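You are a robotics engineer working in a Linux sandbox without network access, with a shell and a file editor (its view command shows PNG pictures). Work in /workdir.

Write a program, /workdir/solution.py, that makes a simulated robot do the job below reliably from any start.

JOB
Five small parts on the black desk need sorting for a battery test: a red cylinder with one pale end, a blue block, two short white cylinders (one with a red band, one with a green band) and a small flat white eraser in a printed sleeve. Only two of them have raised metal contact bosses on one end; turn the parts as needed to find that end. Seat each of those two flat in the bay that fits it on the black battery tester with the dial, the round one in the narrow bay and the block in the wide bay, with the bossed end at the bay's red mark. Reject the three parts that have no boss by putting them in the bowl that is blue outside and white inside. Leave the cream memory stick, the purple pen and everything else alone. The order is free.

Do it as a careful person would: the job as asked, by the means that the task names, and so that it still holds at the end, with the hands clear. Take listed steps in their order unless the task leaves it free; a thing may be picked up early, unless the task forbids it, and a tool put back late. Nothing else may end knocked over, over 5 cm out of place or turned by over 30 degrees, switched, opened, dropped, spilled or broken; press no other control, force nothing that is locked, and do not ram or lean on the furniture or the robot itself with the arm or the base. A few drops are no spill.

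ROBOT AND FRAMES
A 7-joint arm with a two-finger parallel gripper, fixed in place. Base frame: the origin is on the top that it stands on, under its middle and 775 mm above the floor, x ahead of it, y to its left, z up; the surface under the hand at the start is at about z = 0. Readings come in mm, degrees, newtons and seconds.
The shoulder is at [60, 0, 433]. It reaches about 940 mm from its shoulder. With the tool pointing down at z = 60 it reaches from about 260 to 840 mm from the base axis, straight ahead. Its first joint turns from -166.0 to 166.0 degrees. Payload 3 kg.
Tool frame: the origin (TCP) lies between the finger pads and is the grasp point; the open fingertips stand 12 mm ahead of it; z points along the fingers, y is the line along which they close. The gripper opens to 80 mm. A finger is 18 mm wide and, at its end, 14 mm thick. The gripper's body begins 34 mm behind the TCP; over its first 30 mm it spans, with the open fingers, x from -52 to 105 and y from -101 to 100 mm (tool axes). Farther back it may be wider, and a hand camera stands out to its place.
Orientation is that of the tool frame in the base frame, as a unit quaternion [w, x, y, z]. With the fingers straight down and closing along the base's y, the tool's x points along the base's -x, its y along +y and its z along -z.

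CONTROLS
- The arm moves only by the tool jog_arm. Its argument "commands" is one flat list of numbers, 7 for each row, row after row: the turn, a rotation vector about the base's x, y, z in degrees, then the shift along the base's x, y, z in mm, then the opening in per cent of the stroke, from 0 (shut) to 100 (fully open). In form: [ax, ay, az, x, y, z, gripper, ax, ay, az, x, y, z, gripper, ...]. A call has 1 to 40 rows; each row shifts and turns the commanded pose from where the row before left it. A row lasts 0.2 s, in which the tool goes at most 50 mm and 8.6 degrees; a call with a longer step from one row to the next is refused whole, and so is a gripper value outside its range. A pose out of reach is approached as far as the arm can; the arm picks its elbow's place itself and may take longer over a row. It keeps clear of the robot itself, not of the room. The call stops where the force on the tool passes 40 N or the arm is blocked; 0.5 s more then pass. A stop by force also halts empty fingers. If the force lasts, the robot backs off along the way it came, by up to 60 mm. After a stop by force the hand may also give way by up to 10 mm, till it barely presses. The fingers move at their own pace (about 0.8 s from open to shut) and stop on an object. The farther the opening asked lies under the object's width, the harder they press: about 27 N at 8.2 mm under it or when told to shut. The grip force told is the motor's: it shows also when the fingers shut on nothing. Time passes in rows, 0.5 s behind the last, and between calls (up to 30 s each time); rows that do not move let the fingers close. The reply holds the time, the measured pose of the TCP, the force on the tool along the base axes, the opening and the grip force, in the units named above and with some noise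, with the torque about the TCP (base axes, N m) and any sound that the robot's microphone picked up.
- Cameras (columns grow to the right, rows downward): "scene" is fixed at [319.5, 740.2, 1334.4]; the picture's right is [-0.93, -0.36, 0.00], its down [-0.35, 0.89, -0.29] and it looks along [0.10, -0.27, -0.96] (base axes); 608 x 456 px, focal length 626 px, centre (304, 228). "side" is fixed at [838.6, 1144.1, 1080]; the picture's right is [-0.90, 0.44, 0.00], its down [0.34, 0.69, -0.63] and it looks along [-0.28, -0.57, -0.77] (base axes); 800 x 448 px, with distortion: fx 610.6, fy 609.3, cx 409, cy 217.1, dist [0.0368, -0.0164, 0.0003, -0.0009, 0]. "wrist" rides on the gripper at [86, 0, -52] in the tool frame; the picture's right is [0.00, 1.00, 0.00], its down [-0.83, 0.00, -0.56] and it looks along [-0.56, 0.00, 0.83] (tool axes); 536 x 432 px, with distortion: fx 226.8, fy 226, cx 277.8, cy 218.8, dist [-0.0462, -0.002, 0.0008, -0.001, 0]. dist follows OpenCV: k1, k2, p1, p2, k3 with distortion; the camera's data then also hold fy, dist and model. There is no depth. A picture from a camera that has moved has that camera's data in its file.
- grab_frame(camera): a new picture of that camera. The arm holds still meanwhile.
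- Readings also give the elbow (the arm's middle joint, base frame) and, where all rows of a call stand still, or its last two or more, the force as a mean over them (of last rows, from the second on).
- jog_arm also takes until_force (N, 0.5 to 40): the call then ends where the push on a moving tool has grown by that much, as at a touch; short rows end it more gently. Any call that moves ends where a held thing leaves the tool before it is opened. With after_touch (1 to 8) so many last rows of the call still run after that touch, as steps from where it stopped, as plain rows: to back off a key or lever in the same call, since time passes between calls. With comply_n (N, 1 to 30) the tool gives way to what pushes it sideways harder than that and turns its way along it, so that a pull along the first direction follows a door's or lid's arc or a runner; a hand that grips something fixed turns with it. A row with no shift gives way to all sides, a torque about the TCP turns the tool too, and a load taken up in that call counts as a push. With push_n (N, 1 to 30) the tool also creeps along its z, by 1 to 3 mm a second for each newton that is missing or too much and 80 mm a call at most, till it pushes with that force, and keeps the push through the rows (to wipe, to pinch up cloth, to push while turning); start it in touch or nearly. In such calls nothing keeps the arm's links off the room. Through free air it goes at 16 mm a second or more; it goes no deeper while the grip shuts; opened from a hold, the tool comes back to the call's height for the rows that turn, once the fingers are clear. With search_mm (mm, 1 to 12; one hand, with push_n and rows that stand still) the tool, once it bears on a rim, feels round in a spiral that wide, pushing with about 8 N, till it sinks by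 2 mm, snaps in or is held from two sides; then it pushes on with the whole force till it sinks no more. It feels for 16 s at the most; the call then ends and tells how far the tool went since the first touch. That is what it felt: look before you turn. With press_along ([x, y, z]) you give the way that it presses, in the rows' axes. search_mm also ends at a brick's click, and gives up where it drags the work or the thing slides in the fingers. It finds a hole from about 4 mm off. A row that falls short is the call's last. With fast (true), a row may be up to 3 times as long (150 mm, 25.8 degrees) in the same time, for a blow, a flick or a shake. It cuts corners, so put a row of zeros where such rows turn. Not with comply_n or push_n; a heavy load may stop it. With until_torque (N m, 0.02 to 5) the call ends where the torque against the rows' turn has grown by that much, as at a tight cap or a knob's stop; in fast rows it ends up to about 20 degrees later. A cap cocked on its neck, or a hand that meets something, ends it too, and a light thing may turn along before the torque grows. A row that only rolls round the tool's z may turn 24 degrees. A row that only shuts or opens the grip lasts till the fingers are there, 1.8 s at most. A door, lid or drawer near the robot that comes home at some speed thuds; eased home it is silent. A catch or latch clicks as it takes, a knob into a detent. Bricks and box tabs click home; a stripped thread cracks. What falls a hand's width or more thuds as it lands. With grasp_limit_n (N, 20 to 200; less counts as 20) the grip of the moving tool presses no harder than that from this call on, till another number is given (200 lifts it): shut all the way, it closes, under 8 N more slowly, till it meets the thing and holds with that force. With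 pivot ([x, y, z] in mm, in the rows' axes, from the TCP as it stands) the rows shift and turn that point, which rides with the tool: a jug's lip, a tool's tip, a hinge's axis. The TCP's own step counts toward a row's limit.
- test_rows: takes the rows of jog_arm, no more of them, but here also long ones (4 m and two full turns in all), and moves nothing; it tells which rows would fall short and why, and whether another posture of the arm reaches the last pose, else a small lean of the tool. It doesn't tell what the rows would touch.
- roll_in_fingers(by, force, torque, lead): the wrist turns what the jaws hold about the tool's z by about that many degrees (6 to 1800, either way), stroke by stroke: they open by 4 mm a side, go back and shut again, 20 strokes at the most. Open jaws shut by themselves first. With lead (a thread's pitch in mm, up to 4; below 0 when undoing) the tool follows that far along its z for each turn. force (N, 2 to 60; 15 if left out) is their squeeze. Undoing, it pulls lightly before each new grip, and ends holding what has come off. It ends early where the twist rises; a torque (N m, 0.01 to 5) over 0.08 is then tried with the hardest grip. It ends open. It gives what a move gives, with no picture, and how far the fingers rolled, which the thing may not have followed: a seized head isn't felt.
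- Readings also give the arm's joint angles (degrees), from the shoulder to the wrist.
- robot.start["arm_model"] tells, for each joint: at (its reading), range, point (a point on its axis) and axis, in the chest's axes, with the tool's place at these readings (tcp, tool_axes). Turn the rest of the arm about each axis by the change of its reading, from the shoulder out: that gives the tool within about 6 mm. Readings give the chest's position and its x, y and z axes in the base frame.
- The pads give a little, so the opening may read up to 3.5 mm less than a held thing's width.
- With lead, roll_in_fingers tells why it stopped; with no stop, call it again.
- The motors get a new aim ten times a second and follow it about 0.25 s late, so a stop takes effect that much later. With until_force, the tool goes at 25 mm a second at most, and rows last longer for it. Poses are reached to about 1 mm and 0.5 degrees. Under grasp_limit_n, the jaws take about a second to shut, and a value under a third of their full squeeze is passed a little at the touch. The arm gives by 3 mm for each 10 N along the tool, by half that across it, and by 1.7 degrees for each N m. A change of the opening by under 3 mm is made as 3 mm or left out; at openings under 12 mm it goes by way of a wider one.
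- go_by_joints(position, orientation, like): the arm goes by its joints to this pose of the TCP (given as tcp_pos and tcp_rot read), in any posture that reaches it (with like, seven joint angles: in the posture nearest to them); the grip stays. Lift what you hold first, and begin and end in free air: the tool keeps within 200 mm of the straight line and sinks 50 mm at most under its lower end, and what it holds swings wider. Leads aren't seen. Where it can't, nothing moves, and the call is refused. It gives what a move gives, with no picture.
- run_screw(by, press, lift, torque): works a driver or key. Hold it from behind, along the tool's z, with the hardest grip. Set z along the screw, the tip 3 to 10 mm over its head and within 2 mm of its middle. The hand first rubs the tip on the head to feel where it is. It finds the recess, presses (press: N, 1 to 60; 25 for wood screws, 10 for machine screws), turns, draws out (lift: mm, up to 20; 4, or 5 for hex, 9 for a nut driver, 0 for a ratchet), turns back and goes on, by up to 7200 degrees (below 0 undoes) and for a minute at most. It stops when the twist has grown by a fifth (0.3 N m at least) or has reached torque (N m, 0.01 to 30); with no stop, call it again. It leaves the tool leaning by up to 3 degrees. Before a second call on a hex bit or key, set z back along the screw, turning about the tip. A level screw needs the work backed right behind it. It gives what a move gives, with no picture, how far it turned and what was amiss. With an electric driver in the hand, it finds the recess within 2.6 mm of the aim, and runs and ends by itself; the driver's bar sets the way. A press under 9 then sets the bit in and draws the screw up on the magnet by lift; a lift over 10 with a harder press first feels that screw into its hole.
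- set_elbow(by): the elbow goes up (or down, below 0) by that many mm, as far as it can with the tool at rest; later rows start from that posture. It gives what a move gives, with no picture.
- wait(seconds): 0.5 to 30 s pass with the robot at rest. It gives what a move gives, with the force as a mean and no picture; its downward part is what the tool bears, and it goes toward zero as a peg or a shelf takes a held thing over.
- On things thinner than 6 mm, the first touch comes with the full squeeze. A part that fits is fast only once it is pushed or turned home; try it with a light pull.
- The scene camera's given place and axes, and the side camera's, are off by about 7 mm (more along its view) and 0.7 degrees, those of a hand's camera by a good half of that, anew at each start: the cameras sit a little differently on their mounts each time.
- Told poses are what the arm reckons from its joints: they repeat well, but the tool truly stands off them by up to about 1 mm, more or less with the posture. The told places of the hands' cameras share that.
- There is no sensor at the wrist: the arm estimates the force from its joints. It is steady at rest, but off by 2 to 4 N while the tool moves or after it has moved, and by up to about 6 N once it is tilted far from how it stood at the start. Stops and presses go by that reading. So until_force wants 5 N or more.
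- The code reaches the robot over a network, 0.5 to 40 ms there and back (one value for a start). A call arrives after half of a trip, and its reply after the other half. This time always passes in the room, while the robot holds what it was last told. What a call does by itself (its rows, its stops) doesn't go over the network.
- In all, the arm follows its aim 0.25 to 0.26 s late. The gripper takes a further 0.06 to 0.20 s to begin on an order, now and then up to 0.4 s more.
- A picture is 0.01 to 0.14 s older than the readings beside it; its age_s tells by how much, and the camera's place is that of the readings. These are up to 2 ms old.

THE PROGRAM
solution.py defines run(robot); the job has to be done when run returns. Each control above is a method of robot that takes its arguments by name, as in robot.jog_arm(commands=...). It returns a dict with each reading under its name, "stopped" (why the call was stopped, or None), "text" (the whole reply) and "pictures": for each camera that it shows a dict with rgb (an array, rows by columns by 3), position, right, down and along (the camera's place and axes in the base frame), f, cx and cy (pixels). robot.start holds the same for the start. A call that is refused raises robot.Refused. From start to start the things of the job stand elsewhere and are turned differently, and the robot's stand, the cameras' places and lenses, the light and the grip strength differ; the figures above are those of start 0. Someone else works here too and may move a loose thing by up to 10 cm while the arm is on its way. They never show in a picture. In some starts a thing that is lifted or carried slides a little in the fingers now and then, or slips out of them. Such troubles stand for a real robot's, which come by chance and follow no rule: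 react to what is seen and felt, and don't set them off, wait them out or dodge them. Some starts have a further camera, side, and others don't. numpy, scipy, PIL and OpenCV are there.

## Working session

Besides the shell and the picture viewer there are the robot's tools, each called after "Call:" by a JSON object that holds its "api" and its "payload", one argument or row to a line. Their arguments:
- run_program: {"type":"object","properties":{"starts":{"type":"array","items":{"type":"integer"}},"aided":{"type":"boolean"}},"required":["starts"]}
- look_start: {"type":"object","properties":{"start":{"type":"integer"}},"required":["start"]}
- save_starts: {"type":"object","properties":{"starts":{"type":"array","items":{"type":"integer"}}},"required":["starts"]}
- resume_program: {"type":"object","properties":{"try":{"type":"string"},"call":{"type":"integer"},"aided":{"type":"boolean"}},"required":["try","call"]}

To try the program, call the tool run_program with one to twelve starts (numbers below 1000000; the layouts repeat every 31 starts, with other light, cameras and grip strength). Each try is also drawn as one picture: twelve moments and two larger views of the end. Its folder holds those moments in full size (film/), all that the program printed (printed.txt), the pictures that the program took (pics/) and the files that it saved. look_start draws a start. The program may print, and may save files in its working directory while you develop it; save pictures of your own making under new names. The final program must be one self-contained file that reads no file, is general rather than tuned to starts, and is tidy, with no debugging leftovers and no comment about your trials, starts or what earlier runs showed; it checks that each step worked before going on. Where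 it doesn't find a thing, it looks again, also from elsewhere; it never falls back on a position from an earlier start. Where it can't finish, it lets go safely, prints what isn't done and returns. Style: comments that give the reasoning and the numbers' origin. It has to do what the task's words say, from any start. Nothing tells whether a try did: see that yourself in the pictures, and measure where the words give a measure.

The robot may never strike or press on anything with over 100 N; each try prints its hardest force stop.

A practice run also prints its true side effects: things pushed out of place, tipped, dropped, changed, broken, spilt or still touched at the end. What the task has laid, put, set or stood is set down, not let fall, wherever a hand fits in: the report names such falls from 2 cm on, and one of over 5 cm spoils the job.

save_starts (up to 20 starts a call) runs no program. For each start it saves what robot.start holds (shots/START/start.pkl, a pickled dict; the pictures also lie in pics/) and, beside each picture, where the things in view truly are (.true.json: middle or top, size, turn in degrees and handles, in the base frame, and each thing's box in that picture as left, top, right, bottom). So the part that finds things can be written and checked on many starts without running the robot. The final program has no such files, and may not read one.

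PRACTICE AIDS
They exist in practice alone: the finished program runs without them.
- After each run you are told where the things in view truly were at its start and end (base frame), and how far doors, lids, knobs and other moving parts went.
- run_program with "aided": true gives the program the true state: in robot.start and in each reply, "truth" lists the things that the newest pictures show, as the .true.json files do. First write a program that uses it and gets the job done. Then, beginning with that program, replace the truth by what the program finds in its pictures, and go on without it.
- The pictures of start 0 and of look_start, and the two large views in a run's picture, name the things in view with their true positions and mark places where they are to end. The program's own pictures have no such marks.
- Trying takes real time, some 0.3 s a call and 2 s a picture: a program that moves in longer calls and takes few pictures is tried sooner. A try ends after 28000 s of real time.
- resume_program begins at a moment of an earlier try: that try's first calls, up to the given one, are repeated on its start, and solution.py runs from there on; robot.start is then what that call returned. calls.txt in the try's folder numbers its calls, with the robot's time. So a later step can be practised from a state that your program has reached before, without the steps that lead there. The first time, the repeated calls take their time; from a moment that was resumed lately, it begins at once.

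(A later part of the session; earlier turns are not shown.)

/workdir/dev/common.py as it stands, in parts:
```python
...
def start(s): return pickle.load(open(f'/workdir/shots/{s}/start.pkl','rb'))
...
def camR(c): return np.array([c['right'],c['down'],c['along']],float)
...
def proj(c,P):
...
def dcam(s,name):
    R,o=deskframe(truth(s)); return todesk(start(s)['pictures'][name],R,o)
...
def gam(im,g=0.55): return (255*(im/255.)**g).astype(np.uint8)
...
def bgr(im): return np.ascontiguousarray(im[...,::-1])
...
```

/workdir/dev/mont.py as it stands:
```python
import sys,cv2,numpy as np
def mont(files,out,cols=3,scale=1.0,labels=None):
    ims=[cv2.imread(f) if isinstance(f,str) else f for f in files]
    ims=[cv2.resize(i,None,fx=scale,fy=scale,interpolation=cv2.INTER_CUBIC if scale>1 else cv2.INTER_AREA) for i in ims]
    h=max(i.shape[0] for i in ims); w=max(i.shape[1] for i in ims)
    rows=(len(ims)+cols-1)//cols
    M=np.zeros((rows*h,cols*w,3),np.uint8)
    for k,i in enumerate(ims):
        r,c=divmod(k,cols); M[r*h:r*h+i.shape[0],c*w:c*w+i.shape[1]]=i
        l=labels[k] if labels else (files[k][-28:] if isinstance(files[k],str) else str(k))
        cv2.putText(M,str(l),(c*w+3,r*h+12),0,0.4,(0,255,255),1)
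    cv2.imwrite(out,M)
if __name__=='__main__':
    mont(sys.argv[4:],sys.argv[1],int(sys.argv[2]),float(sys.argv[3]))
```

View /tmp/a.png

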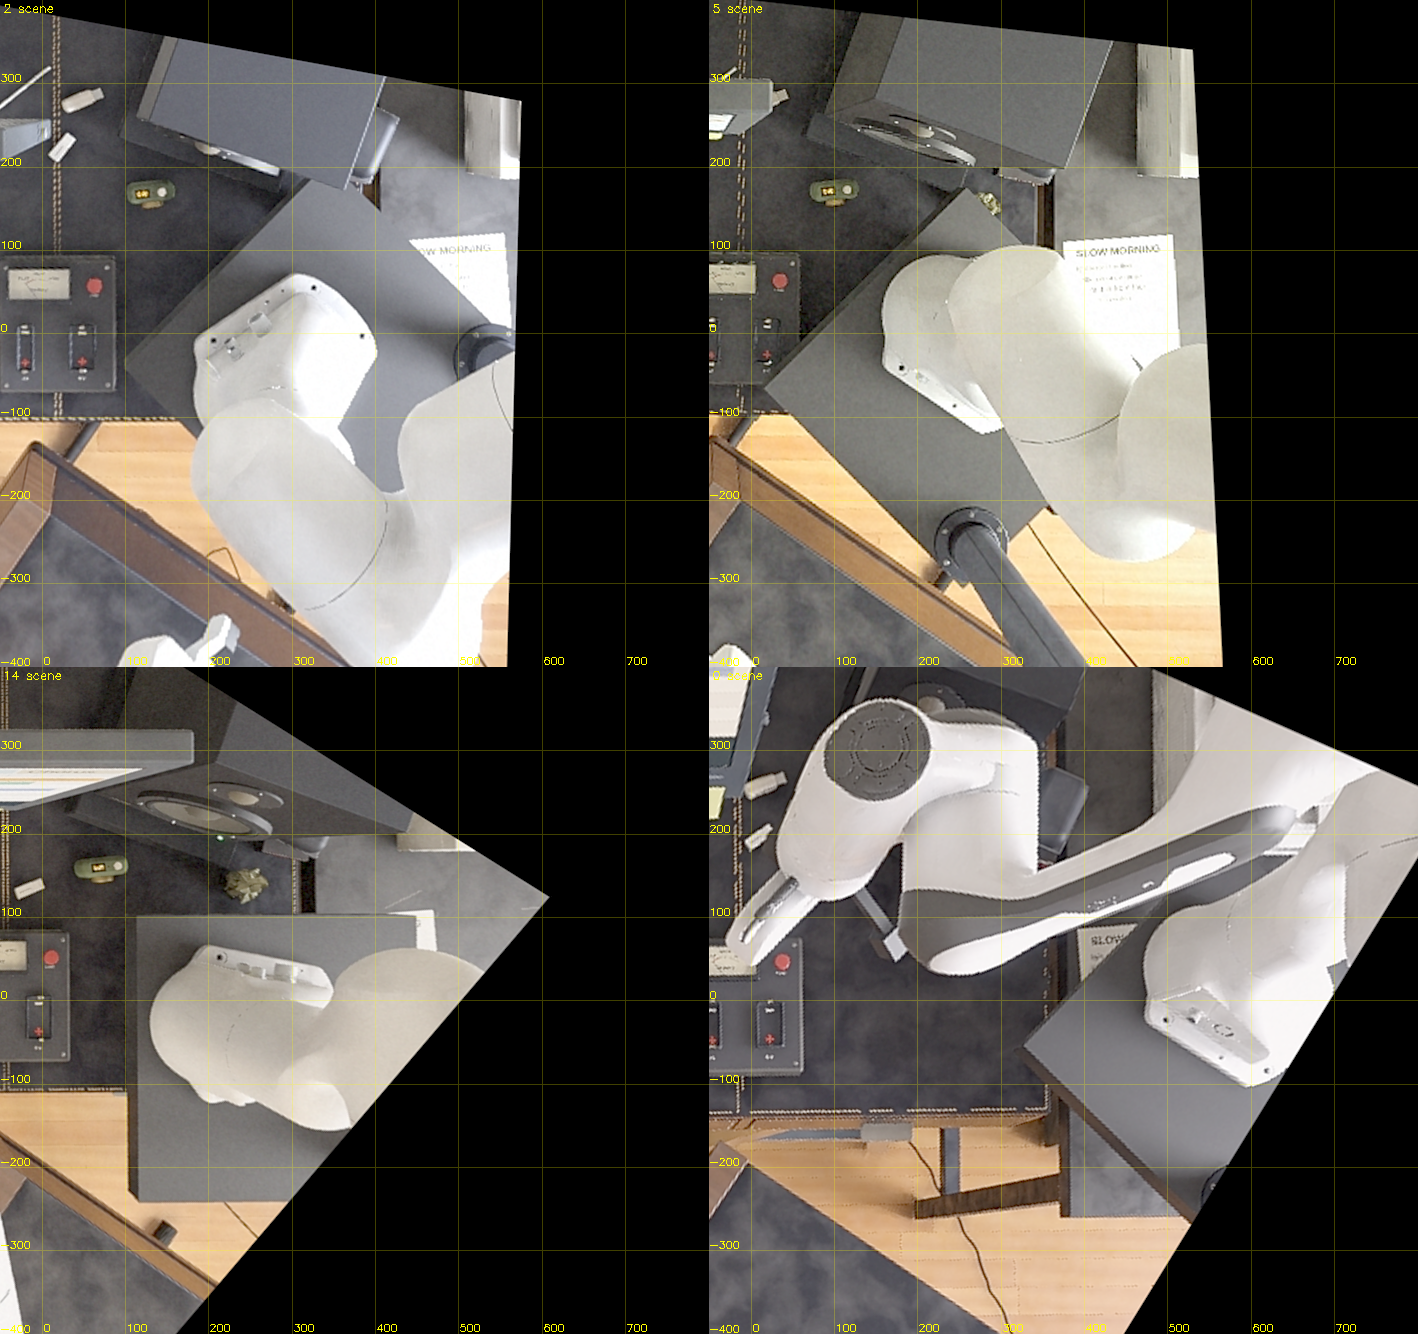

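View /tmp/b.png

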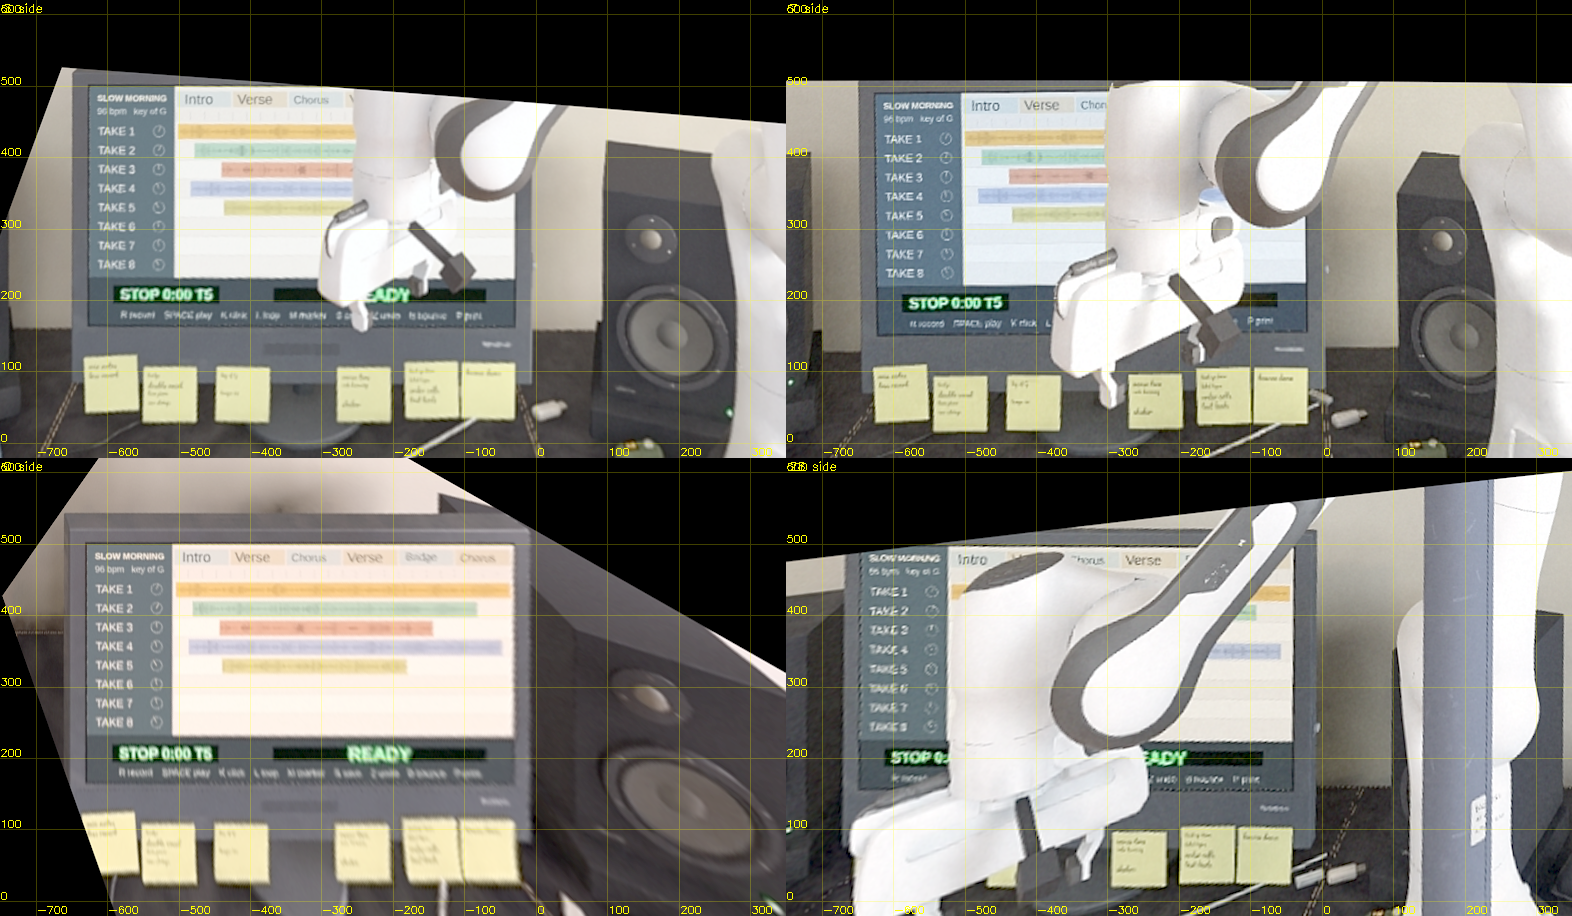

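```bash
cd /workdir/dev; cat > kin0.py <<'E'
import numpy as np, cv2, time, pickle
from scipy.spatial.transform import Rotation as Rot
DH=[(0,0,0),(0,0,-90),(0,316,90),(82.5,0,90),(-82.5,384,-90),(0,0,90),(88,0,90)]
SIGN=np.array([1,1,1,-1,1,-1,1.]); OFFS=np.array([0,0,0,0,0,180,45.])
def frames(q):
    q=np.radians(np.atleast_2d(q)*SIGN+OFFS); n=len(q)
    T=np.tile(np.eye(4),(n,1,1)); T[:,:3,3]=[60,0,433]; out=[]
    for i,(a,d,al) in enumerate(DH):
        ca,sa=np.cos(np.radians(al)),np.sin(np.radians(al)); c,s=np.cos(q[:,i]),np.sin(q[:,i])
        A=np.zeros((n,4,4)); A[:,0,0]=c;A[:,0,1]=-s;A[:,0,3]=a
        A[:,1,0]=s*ca;A[:,1,1]=c*ca;A[:,1,2]=-sa;A[:,1,3]=-d*sa
        A[:,2,0]=s*sa;A[:,2,1]=c*sa;A[:,2,2]=ca;A[:,2,3]=d*ca;A[:,3,3]=1
        T=T@A; out.append(T)
    H=np.eye(4); H[:3,:3]=Rot.from_euler('z',135,degrees=True).as_matrix(); H[2,3]=207
    out.append(T@H)
    return np.stack(out,1)
def quat2R(q): return Rot.from_quat([q[1],q[2],q[3],q[0]]).as_matrix()
def R2quat(R): x=Rot.from_matrix(R).as_quat(); return [float(x[3]),*map(float,x[:3])]
def toolR(yaw,tilt=0,roll=0):
    # yaw = direction of tool x (camera side) in the world
    c,s=np.cos(np.radians(yaw)),np.sin(np.radians(yaw))
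    R=np.array([[c,s,0],[s,-c,0],[0,0,-1.]])
    return R@Rot.from_euler('y',tilt,degrees=True).as_matrix()@Rot.from_euler('x',roll,degrees=True).as_matrix()
class Bot:
    def __init__(s,robot):
        s.r=robot; s.last=robot.start; s.p=np.array(s.last['tcp_pos']); s.R=quat2R(s.last['tcp_rot']); s.g=100
    def rows(s,p,R,step=30,ang=6):
        rv=np.degrees(Rot.from_matrix(R@s.R.T).as_rotvec()); d=np.array(p)-s.p
        n=int(max(1,np.ceil(np.linalg.norm(d)/step),np.ceil(np.linalg.norm(rv)/ang)))
        return [[*(rv/n),*(d/n),s.g]]*n
    def go(s,p,R=None,g=None,step=30,ang=6,**kw):
        if g is not None: s.g=g
        R=s.R if R is None else R
        rows=s.rows(p,R,step,ang)
        for i in range(0,len(rows),40):
            s.last=s.r.jog_arm(commands=[float(x) for r in rows[i:i+40] for x in r],**kw)
            if s.last['stopped']: break
        s.p=np.array(s.last['tcp_pos']); s.R=quat2R(s.last['tcp_rot'])
        print('go',np.round(p,1),'->',s.p,s.last['joint angles'],s.last['wrist_force'],s.last['width'],s.last['stopped'],list(s.last.get('pictures',{})))
        return s.last
    def joints(s,q):
        T=frames(q)[0,-1]
        s.last=s.r.go_by_joints(position=[float(x) for x in T[:3,3]],orientation=R2quat(T[:3,:3]),like=[float(x) for x in q])
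        s.p=np.array(s.last['tcp_pos']); s.R=quat2R(s.last['tcp_rot'])
        print('joints',np.round(q,1),'->',s.last['joint angles'],s.last['clock'],s.last['stopped'])
        return s.last
def deskframe_t(T):
    a=[t for t in T if t['name']=='tester cell bay'][0]
    yaw=np.radians(round(a['yaw']/45)*45)
    R=np.array([[np.cos(yaw),-np.sin(yaw),0],[np.sin(yaw),np.cos(yaw),0],[0,0,1]])
    b=[t for t in T if t['name']=='tester nine volt bay'][0]
    mid=(np.array(a['top'])+np.array(b['top']))/2
    o=mid-R@np.array([-4,-26,0]); o[2]=0
    return R,o
E
python3 - <<'E'
from common import *
from kin0 import *
for s in (0,1,5,24,29,37):
    d=start(s); T=frames(d['arm_model']['at'])[0]
    print(np.round(T[-1,:3,3]-d['tcp_pos'],1), np.degrees(Rot.from_matrix(T[-1,:3,:3]@quat2R(d['tcp_rot']).T).as_rotvec()).round(2), T[3,:3,3].round(),d['elbow'])
    c=d['pictures']['wrist']; R=quat2R(d['tcp_rot'])
    print('   cam',(R.T@(c['position']-d['tcp_pos'])).round(1),(camR(c)@R).round(3).tolist())
E
cat kin0.py > ../solution.py; cat >> ../solution.py <<'E'
def run(robot):
    b=Bot(robot); T=robot.start['truth']
    print(type(T), str(T)[:300])
    D,o=deskframe_t(T if isinstance(T,list) else T['things'])
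    W=lambda p:D@np.array(p,float)+o
    r=b.go(b.p); print(r['text']); print(list(r))
    b.go(W([-170,-10,200]),D@toolR(0))
    r=robot.grab_frame(camera='wrist'); print(r['text'],list(r))
    b.go(W([-150,0,150]),D@toolR(90))
    b.go(W([-70,-10,150]),D@toolR(180,-10))
    robot.grab_frame(camera='wrist')
    b.go(W([-50,-10,100]),D@toolR(180,-10))
    robot.grab_frame(camera='wrist')
    b.go(W([-60,-10,150]),D@toolR(180))
    b.go(W([-190,-47,50]),D@toolR(160))
    robot.grab_frame(camera='wrist')
    b.go(W([-150,52,40]),D@toolR(180))
    robot.grab_frame(camera='wrist')
    b.go(W([-150,0,200]),D@toolR(180))
    b.go(W([30,-59,200]),D@toolR(180),g=0)
    print(robot.test_rows(commands=[0,0,0,0,0,-20,0]*8)['text'])
    r=b.go(W([30,-59,90]),step=5,until_force=6); print(r['text'])
    robot.grab_frame(camera='wrist');robot.grab_frame(camera='side')
    b.go(W([30,-59,200]))
E
```

```text
[ 0.1 -0.2 -0.1] [-0.    0.01  0.  ] [128.  65. 746.] [128.0, 65.0, 746.0]
   cam [ 86.6   0.4 -51.9] [[-0.001, 1.0, -0.001], [-0.827, -0.002, -0.562], [-0.562, 0.0, 0.827]]
[0.1 0.1 0. ] [-0.05  0.06  0.12] [-175.   -0.  660.] [-174.9, 0.1, 659.9]
   cam [ 86.6  -0.3 -51.5] [[0.001, 1.0, 0.002], [-0.826, 0.002, -0.563], [-0.563, -0.001, 0.826]]
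[ 0.3  0.1 -0.1] [-0.    0.04 -0.05] [ 43.   2. 759.] [43.0, 2.0, 758.9]
   cam [ 85.7  -0.3 -51.9] [[-0.001, 1.0, 0.0], [-0.827, -0.001, -0.562], [-0.561, -0.001, 0.827]]
[0.  0.1 0.2] [ 0.01  0.   -0.01] [  2.  -9. 754.] [1.9, -9.1, 754.0]
   cam [ 86.5   0.5 -52. ] [[0.0, 1.0, -0.001], [-0.827, 0.0, -0.562], [-0.562, 0.001, 0.827]]
[ 0.1  0.  -0.1] [-0.01  0.04  0.02] [244. -39. 700.] [244.0, -38.9, 700.1]
   cam [ 85.6   0.2 -51.9] [[0.0, 1.0, -0.002], [-0.828, -0.0, -0.561], [-0.561, 0.002, 0.828]]
[ 0.   0.  -0.2] [ 0.04  0.04 -0.02] [-147.   91.  669.] [-147.0, 90.9, 669.0]
   cam [ 86.7  -0.6 -51.8] [[-0.0, 1.0, -0.001], [-0.828, -0.0, -0.561], [-0.561, 0.0, 0.828]]
```

Call:
{"api": "run_program", "payload": {
  "starts": [3],
  "aided": true
}}

```text
start 3: the program ran to its end; ended at 24 s after 20 calls; force stops 0; side effects: none; picture: runs/003_start3/film.png
truly, at the start (base frame, mm): aa cell middle [314.0, 353.0, 7.0], turned 25.0 degrees; tester cell bay top [222.0, 231.0, 37.0], turned -135.0 degrees; nine volt battery middle [354.0, 252.0, 9.0], turned 65.0 degrees; tester nine volt bay top [171.0, 180.0, 37.0], turned -135.0 degrees; cartridge fuse middle [382.0, 325.0, 5.0], turned -135.0 degrees; cereal bowl middle [417.0, 446.0, 34.0], turned -135.0 degrees; cartridge fuse middle [230.0, 340.0, 5.0], turned -115.0 degrees; eraser middle [511.0, 14.0, 4.0], turned -117.0 degrees; pen middle [441.0, 248.0, 5.0], turned -129.0 degrees; sticky note middle [552.0, 185.0, 62.0], turned -135.0 degrees; sticky note middle [484.0, 118.0, 70.0], turned -135.0 degrees; white charging cord middle [521.0, 247.0, 2.0]; sticky note middle [428.0, 62.0, 69.0], turned -135.0 degrees; battery tester middle [212.0, 184.0, 23.0], turned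 -135.0 degrees; sticky note middle [672.0, 306.0, 62.0], turned -135.0 degrees; battery tester button middle [215.0, 113.0, 38.0], slid to -0.0 (shut 0.0, open 3.0)
truly, at the end (base frame, mm): aa cell middle [314.0, 353.0, 7.0], turned 25.0 degrees; tester cell bay top [222.0, 231.0, 37.0], turned -135.0 degrees; nine volt battery middle [354.0, 252.0, 9.0], turned 65.0 degrees; tester nine volt bay top [171.0, 180.0, 37.0], turned -135.0 degrees; cartridge fuse middle [382.0, 325.0, 5.0], turned -135.0 degrees; cereal bowl middle [417.0, 446.0, 34.0], turned -135.0 degrees; cartridge fuse middle [230.0, 340.0, 5.0], turned -115.0 degrees; eraser middle [511.0, 14.0, 4.0], turned -117.0 degrees; battery tester middle [212.0, 184.0, 23.0], turned -135.0 degrees; battery tester needle middle [266.0, 174.0, 37.0], turned to -0.0 degrees (shut 0.0, open 76.0); battery tester button middle [215.0, 113.0, 38.0], slid to -0.0 (shut 0.0, open 3.0); camera record button middle [239.0, -31.0, 45.0], slid to -0.0 (shut 0.0, open 3.0); pocket camera middle [244.0, -18.0, 21.0], turned -129.0 degrees; pen middle [441.0, 248.0, 5.0], turned -129.0 degrees; sticky note middle [428.0, 62.0, 69.0], turned -135.0 degrees; right desk drawer middle [84.0, 23.0, -87.0], slid to 0.0 (shut 0.0, open 312.0)
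truly, parts that move: battery tester button slides from 0 (shut) to 3 (open) mm: -0 at the start, -0 to -0 on the way, -0 at the end; middle desk drawer slides from 0 (shut) to 312 (open) mm: 0 at the start, 0 to 0 on the way, 0 at the end; battery tester needle turns from 0 (shut) to 76 (open) degrees: -0 at the start, -0 to -0 on the way, -0 at the end; right desk drawer slides from 0 (shut) to 312 (open) mm: 0 at the start, 0 to 0 on the way, 0 at the end; camera record button slides from 0 (shut) to 3 (open) mm: -0 at the start, -0 to -0 on the way, -0 at the end
e tool's z of: [70.0, -250.0]
chest position: [0.1, -0.2, 433.1]
chest axes: [[1.0, 0.0, 0.0], [0.0, 1.0, 0.0], [0.0, 0.0, 1.0]]
['stopped', 'text', 'clock', 'tcp_pos', 'tcp_rot', 'wrist_force', 'mean force', 'wrist_torque', 'width', 'grip_force', 'joint angles', 'elbow', "joints allow a turn about the tool's z of", 'chest position', 'chest axes', 'truth', 'pictures']
go [325.2 311.6 200. ] -> [324.9 311.4 199.7] [43.9, 5.6, 5.4, 154.4, -1.7, 20.3, 5.7] [1.2, -0.1, -0.5] 80.0 None []
taken ['stopped', 'text', 'taken', 'truth', 'pictures']
go [318.1 290.4 150. ] -> [317.7 290.9 150.3] [29.1, 14.1, 15.0, 156.1, -18.1, 11.0, -73.7] [-0.3, -1.3, 0.8] 80.0 None []
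go [254.5 240.9 150. ] -> [253.6 241.1 150.6] [1.6, 10.2, 42.9, 163.9, -21.3, 20.0, -159.2] [1.6, 0.8, 0.3] 80.0 None []
go [240.3 226.7 100. ] -> [240.6 226.7  99.6] [19.5, 21.2, 18.8, 161.8, -45.1, 11.1, -142.2] [0.8, -0.7, -0.3] 80.0 None []
go [247.4 233.8 150. ] -> [247.4 233.4 150.4] [15.5, 8.1, 23.6, 169.1, -43.2, 4.9, -143.0] [0.9, 0.3, -0.5] 80.0 None []
go [313.2 351.9  50. ] -> [313.  352.2  49.6] [37.8, 37.8, 7.5, 138.5, -47.2, 6.1, -114.0] [0.6, 0.4, -0.1] 80.0 None []
go [354.9 253.6  40. ] -> [355.1 253.   40.6] [29.3, 38.0, -0.6, 142.1, -64.0, -0.7, -132.3] [-0.6, -0.1, 0.8] 80.0 None []
go [318.1 290.4 200. ] -> [317.7 290.7 200.1] [-6.6, 5.3, 52.3, 157.8, -13.1, 19.8, -167.0] [1.4, -1.2, 0.6] 80.0 None []
go [149.1 204.8 200. ] -> [196.4 229.1 200.1] [4.4, -30.7, 77.3, 173.8, 67.6, 32.7, -209.1] [1.2, -0.4, 0.2] 0.0 None []
would fall short: row 3, 4, 5, 6, 7, 8 (row 3: joint 4, 7 at its end (1 is at the shoulder); short by 15.0 mm and 0.0 degrees; another posture of the arm reaches the last pose)
go [149.1 204.8  90. ] -> [176.3 220.8 150.9] [-61.4, -6.3, 143.5, 173.9, 65.3, 4.0, -207.9] [1.3, 0.1, 0.3] 0.0 None []
clock: 22.5
tcp_pos: [176.3, 220.8, 150.9]
tcp_rot: [0.005, 0.925, 0.381, -0.001]
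wrist_force: [1.3, 0.1, 0.3]
wrist_torque: [0.06, 0.03, 0.34]
width: 0.0
grip_force: 22.1
joint angles: [-61.4, -6.3, 143.5, 173.9, 65.3, 4.0, -207.9]
elbow: [55.2, 111.9, 739.9]
out of reach, approached as far as the arm can: row 12 (row 12: joint 4, 7 at its end (1 is at the shoulder); short by 5.0 mm and 0.0 degrees)
joints allow a turn about the tool's z of: [330.0, 0.0]
chest position: [0.1, -0.2, 433.1]
chest axes: [[1.0, 0.0, 0.0], [0.0, 1.0, 0.0], [0.0, 0.0, 1.0]]
go [149.1 204.8 200. ] -> [175.1 221.3 152.6] [-49.8, -6.9, 132.7, 173.8, 66.8, 5.4, -208.4] [0.7, 0.4, 0.3] 0.0 None []
```

```bash
cd /workdir; ls runs/003_start3 runs/003_start3/pics; cat runs/003_start3/calls.txt | cut -c1-150 | head -8; head -20 runs/003_start3/printed.txt | cut -c1-200; python3 dev/mont.py /tmp/a.png 2 1.6 $(ls runs/003_start3/pics/*wrist.png | sed -n 3,6p)
```

```text
runs/003_start3:
calls.txt
film
film.png
pics
printed.txt
solution.py

runs/003_start3/pics:
000_scene.json
000_scene.png
000_side.json
000_side.png
000_wrist.json
000_wrist.png
003_wrist.json
003_wrist.png
007_wrist.json
007_wrist.png
009_wrist.json
009_wrist.png
013_wrist.json
013_wrist.png
015_wrist.json
015_wrist.png
021_wrist.json
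021_wrist.png
022_side.json
022_side.png
1 0.8 s jog_arm
2 2.9 s jog_arm
3 2.9 s grab_frame
4 6.5 s jog_arm
5 10.2 s jog_arm
6 10.3 s grab_frame
7 11.3 s jog_arm
8 11.4 s grab_frame
<class 'list'> [{'name': 'aa cell', 'centre': [314.0, 353.0, 7.0], 'size': [14.0, 14.0, 49.0], 'yaw': 25.0, 'tilt': 90, 'foot_top_z': [0.0, 14.0]}, {'name': 'tester cell bay', 'top': [222.0, 231.0, 37
go [380.3 326.4 324. ] -> [380.4 326.3 324. ] [42.1, -6.3, 3.4, 143.4, 0.6, 42.9, 45.1] [-0.1, 0.0, 0.1] 80.0 None []
clock: 0.8
tcp_pos: [380.4, 326.3, 324.0]
tcp_rot: [0.0, 0.0, 1.0, 0.0]
wrist_force: [-0.1, 0.0, 0.1]
mean force: [0.0, 0.01, 0.0]
wrist_torque: [0.0, 0.0, 0.02]
width: 80.0
grip_force: 0.0
joint angles: [42.1, -6.3, 3.4, 143.4, 0.6, 42.9, 45.1]
elbow: [92.2, 35.0, 755.9]
joints allow a turn about the tool's z of: [70.0, -250.0]
chest position: [0.1, -0.2, 433.1]
chest axes: [[1.0, 0.0, 0.0], [0.0, 1.0, 0.0], [0.0, 0.0, 1.0]]
['stopped', 'text', 'clock', 'tcp_pos', 'tcp_rot', 'wrist_force', 'mean force', 'wrist_torque', 'width', 'grip_force', 'joint angles', 'elbow', "joints allow a turn about the tool's z of", 'chest posi
go [325.2 311.6 200. ] -> [324.9 311.4 199.7] [43.9, 5.6, 5.4, 154.4, -1.7, 20.3, 5.7] [1.2, -0.1, -0.5] 80.0 None []
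taken ['stopped', 'text', 'taken', 'truth', 'pictures']
go [318.1 290.4 150. ] -> [317.7 290.9 150.3] [29.1, 14.1, 15.0, 156.1, -18.1, 11.0, -73.7] [-0.3, -1.3, 0.8] 80.0 None []
go [254.5 240.9 150. ] -> [253.6 241.1 150.6] [1.6, 10.2, 42.9, 163.9, -21.3, 20.0, -159.2] [1.6, 0.8, 0.3] 80.0 None []
```

View /tmp/a.png

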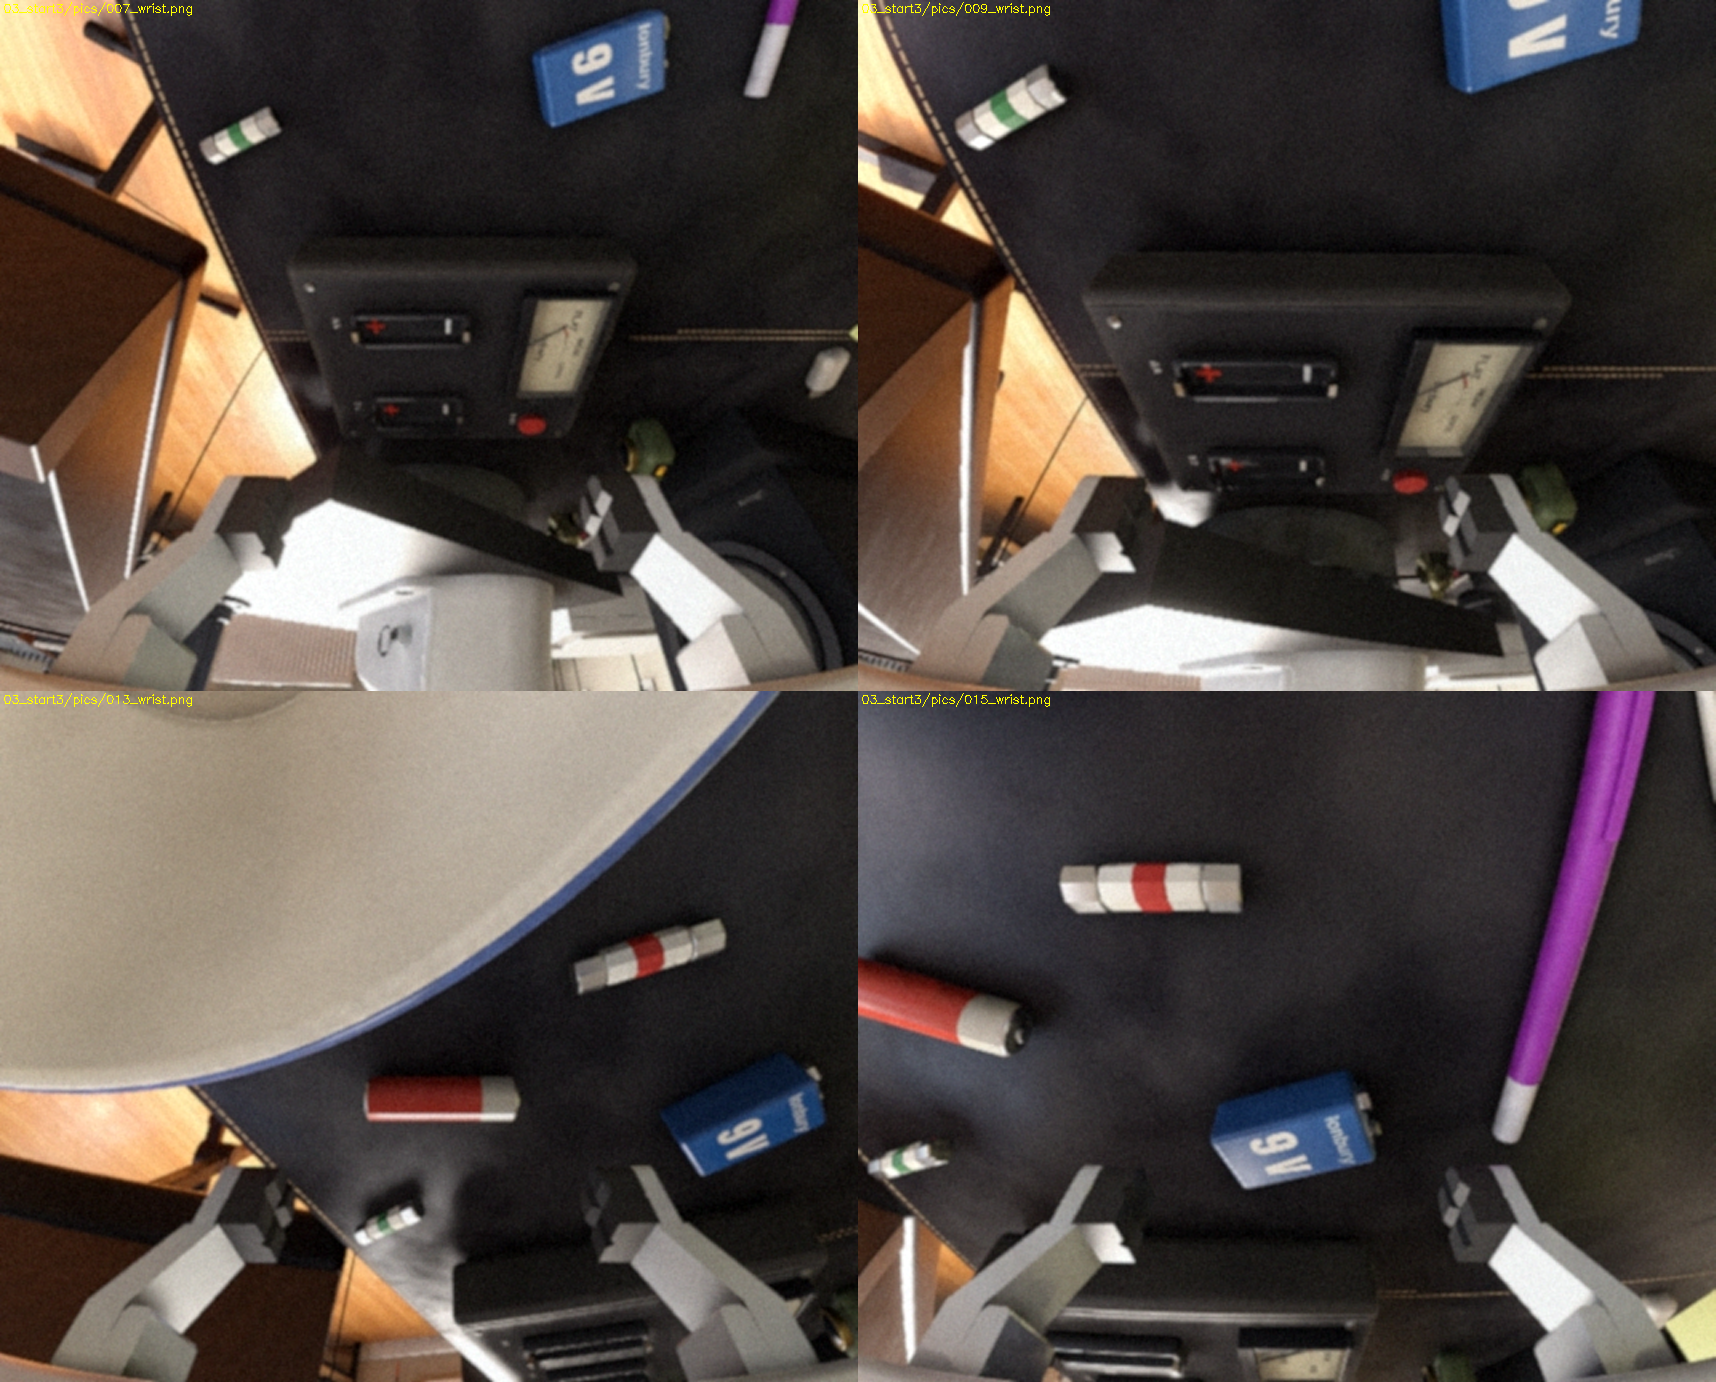

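```bash
cd /workdir/dev; cat > world0.py <<'E'
from common import *
from kin0 import *
def box(x0,x1,y0,y1,z0,z1): return ((x0+x1)/2,(y0+y1)/2,0,x1-x0,y1-y0,z0,z1)
BOX={'panel':box(-650,-8,241,272,80,520),'bulge':box(-560,-100,272,300,130,470),'col':box(-352,-308,305,350,0,330),
 'speaker':(222,324,-20,186,210,44,342),'pad':(217,308,-20,215,225,0,44),'tester':box(-75,75,-85,85,0,35),
 'desk':box(-1000,350,-140,500,-100,0),'piano':(100,-480,-30,700,480,-20,110)}
def edges(b):
    x,y,a,sx,sy,z0,z1=b; c,s=np.cos(np.radians(a)),np.sin(np.radians(a))
    C=[np.array([x+c*u*sx/2-s*v*sy/2,y+s*u*sx/2+c*v*sy/2,z]) for z in (z0,z1) for u,v in ((-1,-1),(1,-1),(1,1),(-1,1))]
    return [(C[i],C[j]) for i,j in [(0,1),(1,2),(2,3),(3,0),(4,5),(5,6),(6,7),(7,4),(0,4),(1,5),(2,6),(3,7)]]
def draw(c,boxes,sc=2,g=.55,im=None):
    if im is None: im=cv2.resize(bgr(gam(c['rgb'],g)),None,fx=sc,fy=sc,interpolation=cv2.INTER_CUBIC)
    for b in boxes:
        for p,q in edges(b):
            uv=(proj(c,np.linspace(p,q,25))+.5)*sc-.5
            for a,bb in zip(uv[:-1],uv[1:]):
                if np.isfinite(a).all() and np.isfinite(bb).all(): cv2.line(im,tuple(np.round(a).astype(int)),tuple(np.round(bb).astype(int)),(0,255,0),1,cv2.LINE_AA)
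    return im
def ticks(im,sc,step=50,u0=0,v0=0):
    for u in range(-(-u0//step)*step,u0+int(im.shape[1]/sc),step):
        for v in range(-(-v0//step)*step,v0+int(im.shape[0]/sc),step):
            cv2.circle(im,(int((u-u0+.5)*sc),int((v-v0+.5)*sc)),1,(0,0,255),-1)
        cv2.putText(im,str(u),(int((u-u0)*sc),im.shape[0]-3),0,.35,(0,0,255),1)
    for v in range(-(-v0//step)*step,v0+int(im.shape[0]/sc),step): cv2.putText(im,str(v),(0,int((v-v0)*sc)),0,.35,(0,0,255),1)
    return im
if __name__=='__main__':
    L=[(8,'side'),(13,'side'),(4,'side'),(6,'side')]
    mont([ticks(draw(dcam(s,n),BOX.values(),1.5)[:,150:1050].copy(),1.5,50,100) for s,n in L],'/tmp/a.png',2,1,L)
E
python3 world0.py
```

```text
(no output)
```

View /tmp/a.png

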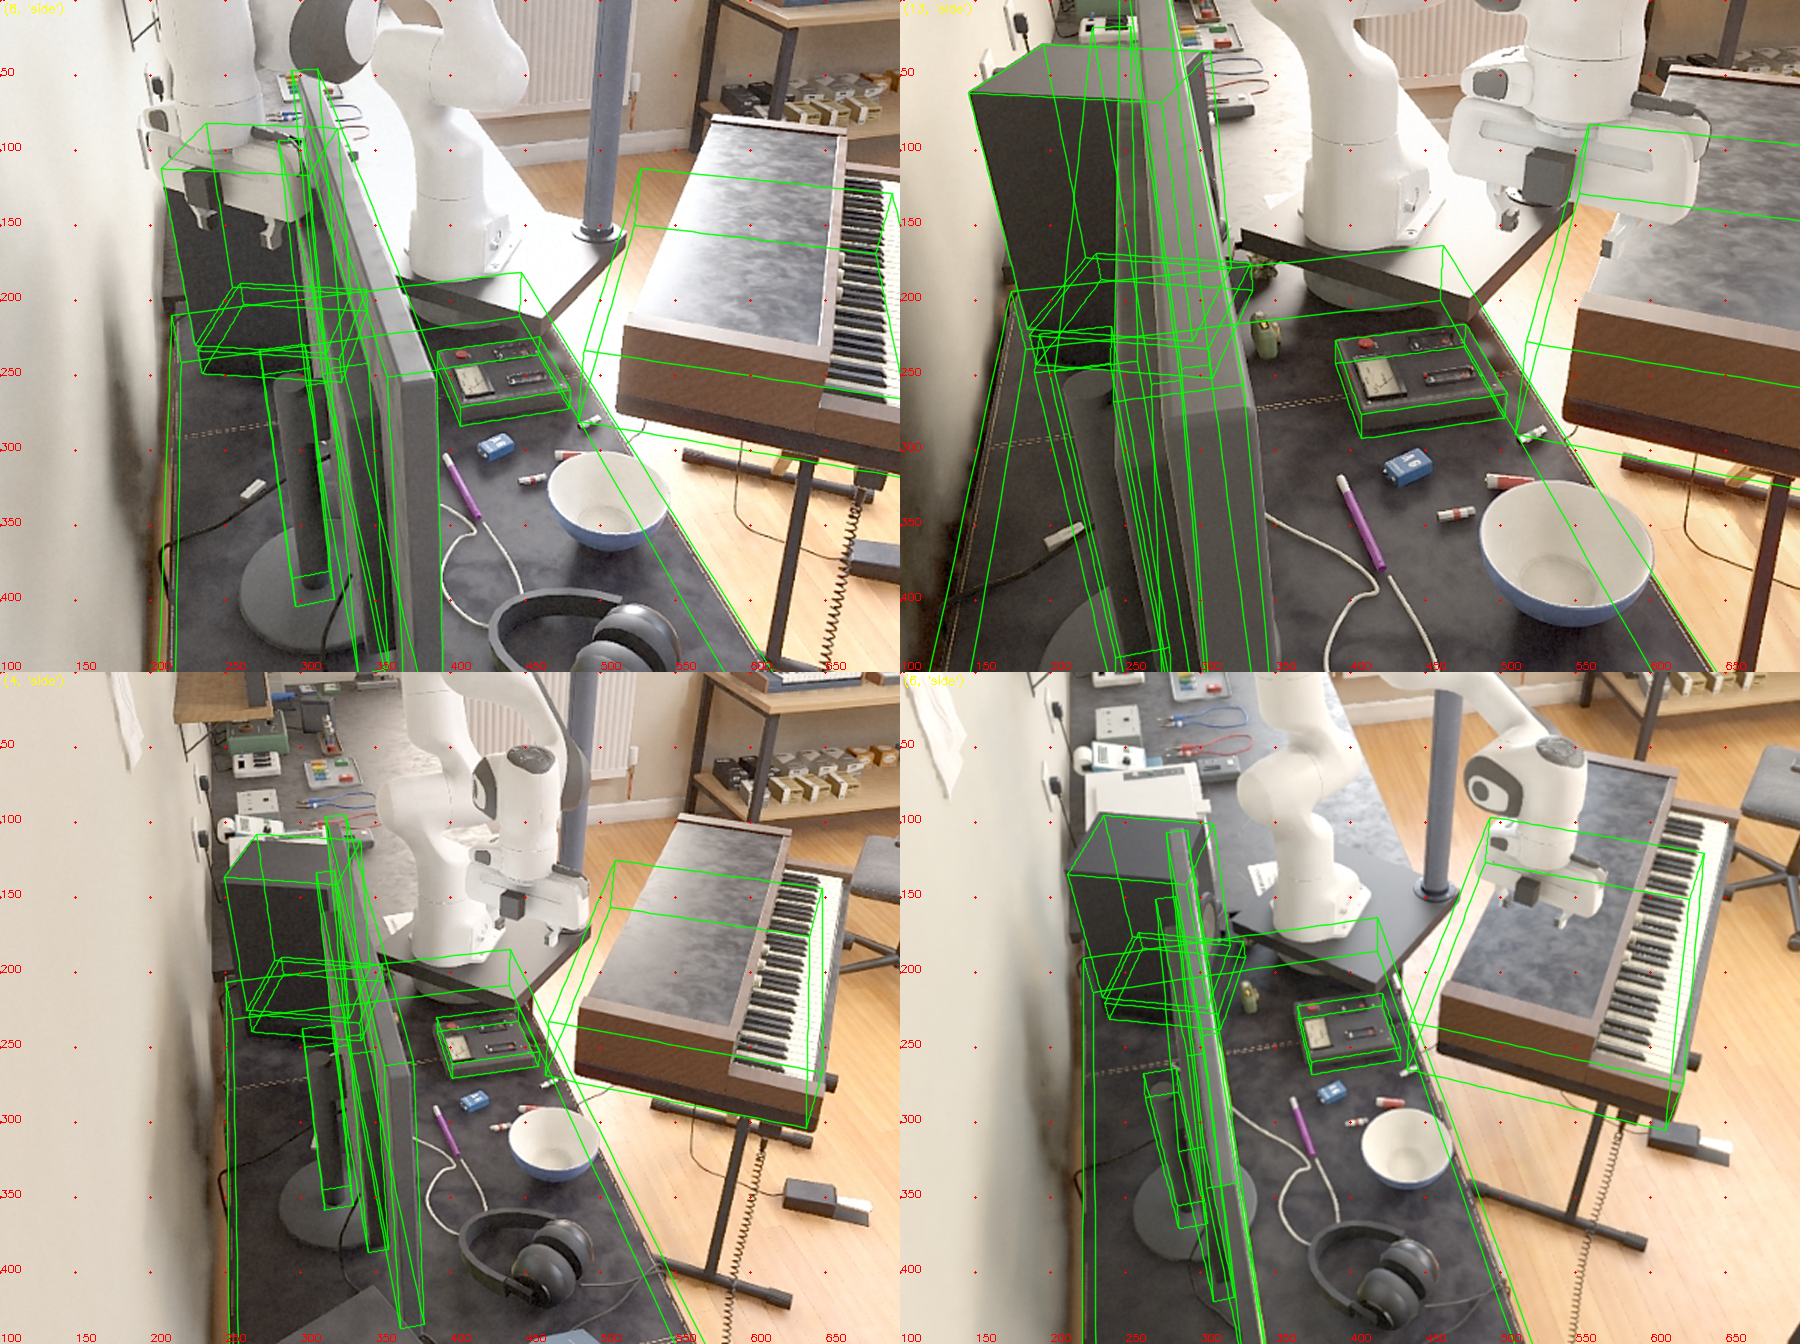

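```bash
cd /workdir/dev; cat > sph0.py <<'E'
from world0 import *
def line(l,a,b,r,n,r2=None):
    return [(l,*p,rr) for p,rr in zip(np.linspace(a,b,n),np.linspace(r,r2 or r,n))]
S=[]
S+=line(0,(0,0,-190),(0,-20,-90),60,3)+line(0,(0,-30,-30),(0,-75,0),60,2)
S+=line(1,(0,0,30),(0,0,75),60,2)+line(1,(0,-60,45),(0,-190,0),60,4)
S+=line(2,(0,0,-110),(50,30,-40),60,3)+line(2,(82,20,0),(82,58,0),59,2)
S+=line(3,(0,0,20),(0,0,58),59,2)+line(3,(-40,40,35),(-82,110,0),60,3)
S+=line(4,(0,0,-255),(0,15,-205),58,2)+line(4,(0,50,-175),(0,85,-125),50,3,36)+line(4,(0,92,-100),(0,95,-45),36,3,40)+line(4,(0,55,0),(0,85,0),52,2)
S+=line(5,(0,0,-25),(0,0,15),50,2)+line(5,(45,12,0),(45,12,0),50,1)+line(5,(88,-35,0),(88,42,0),50,4)
S+=line(6,(0,0,78),(0,0,78),52,1)+line(6,(30,45,82),(48,58,82),26,2)+line(6,(45,30,82),(58,48,82),26,2)
S+=line(7,(0,-80,-78),(0,80,-78),32,7)+line(7,(0,-82,-56),(0,82,-56),24,9)+line(7,(40,0,-105),(75,0,-75),14,3)+line(7,(90,0,-60),(90,0,-60),30,1)
S=np.array(S)
def spheres(q):
    F=frames(q)[0][S[:,0].astype(int)]
    return np.einsum('nij,nj->ni',F[:,:3,:3],S[:,1:4])+F[:,:3,3]
def over(c,q,sc=2,g=.7):
    im=cv2.resize(bgr(gam(c['rgb'],g)),None,fx=sc,fy=sc,interpolation=cv2.INTER_CUBIC)
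    P=spheres(q); m=np.zeros(im.shape[:2],np.uint8)
    t=np.linspace(0,2*np.pi,40)
    for p,r in zip(P,S[:,4]):
        d=p-c['position']; L=np.linalg.norm(d); d/=L; a=np.cross(d,[.3,.1,1]); a/=np.linalg.norm(a); b=np.cross(d,a)
        uv=(proj(c,p+r*(np.outer(np.cos(t),a)+np.outer(np.sin(t),b)))+.5)*sc-.5
        if np.isfinite(uv).all(): cv2.fillPoly(m,[np.round(uv).astype(np.int32)],255)
    cv2.drawContours(im,cv2.findContours(m,cv2.RETR_LIST,cv2.CHAIN_APPROX_NONE)[0],-1,(0,0,255),1)
    return im,m
from scipy.optimize import least_squares
def refine(s,n):
    c=start(s)['pictures'][n]; T=json.load(open(f'/workdir/shots/{s}/pics/000_{n}.true.json'))['things']
    T=[t for t in T if 'box' in t and 'centre' in t and any(k in t['name'] for k in ('cell','fuse','nine','eraser','button','stick','pen','pocket'))]
    P=np.array([t['centre'] for t in T]); U=np.array([[(t['box'][0]+t['box'][2])/2,(t['box'][1]+t['box'][3])/2] for t in T])
    def mk(x):
        d=dict(c); d['position']=c['position']+x[:3]; R=Rot.from_rotvec(np.radians(x[3:])).as_matrix()
        for k in ('right','down','along'): d[k]=R@c[k]
        return d
    r=least_squares(lambda x:np.r_[(proj(mk(x),P)-U).ravel()/.6,x[:3]/6,x[3:]/.6],np.zeros(6),loss='soft_l1')
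    return mk(r.x),r.x,np.abs(r.fun[:-6]).mean()*.6
if __name__=='__main__':
    ims=[];L=[(13,'side'),(3,'side'),(7,'side'),(28,'side'),(0,'scene'),(29,'side')]
    for s,n in L:
        c,x,e=refine(s,n); print(x.round(1),e)
        im,m=over(c,start(s)['joint angles'],1.8); ys,xs=np.nonzero(m); x0=int(np.clip(xs.mean()-400,0,im.shape[1]-800)); ims.append(im[:520,x0:x0+800].copy())
    mont(ims,'/tmp/a.png',2,1,L)
E
python3 sph0.py
```

```text
[-0.5 -1.3 -0.3 -0.1 -0.3 -0.1] 0.5231411166896051
[-0.6  1.6 -0.4  0.   0.2  0.1] 0.18647333773150623
[ 1.9 -3.5 -0.   0.3 -0.3  0.2] 0.23444590467624746
[-3.2 -1.6 -1.1 -0.4  0.  -0.2] 0.2800769811384173
[ 0.7  0.  -3.1  0.3  0.2 -0.8] 0.26952013900864497
[-6.6  1.4  4.5 -0.1  0.1  0.5] 0.2902731930681365
```

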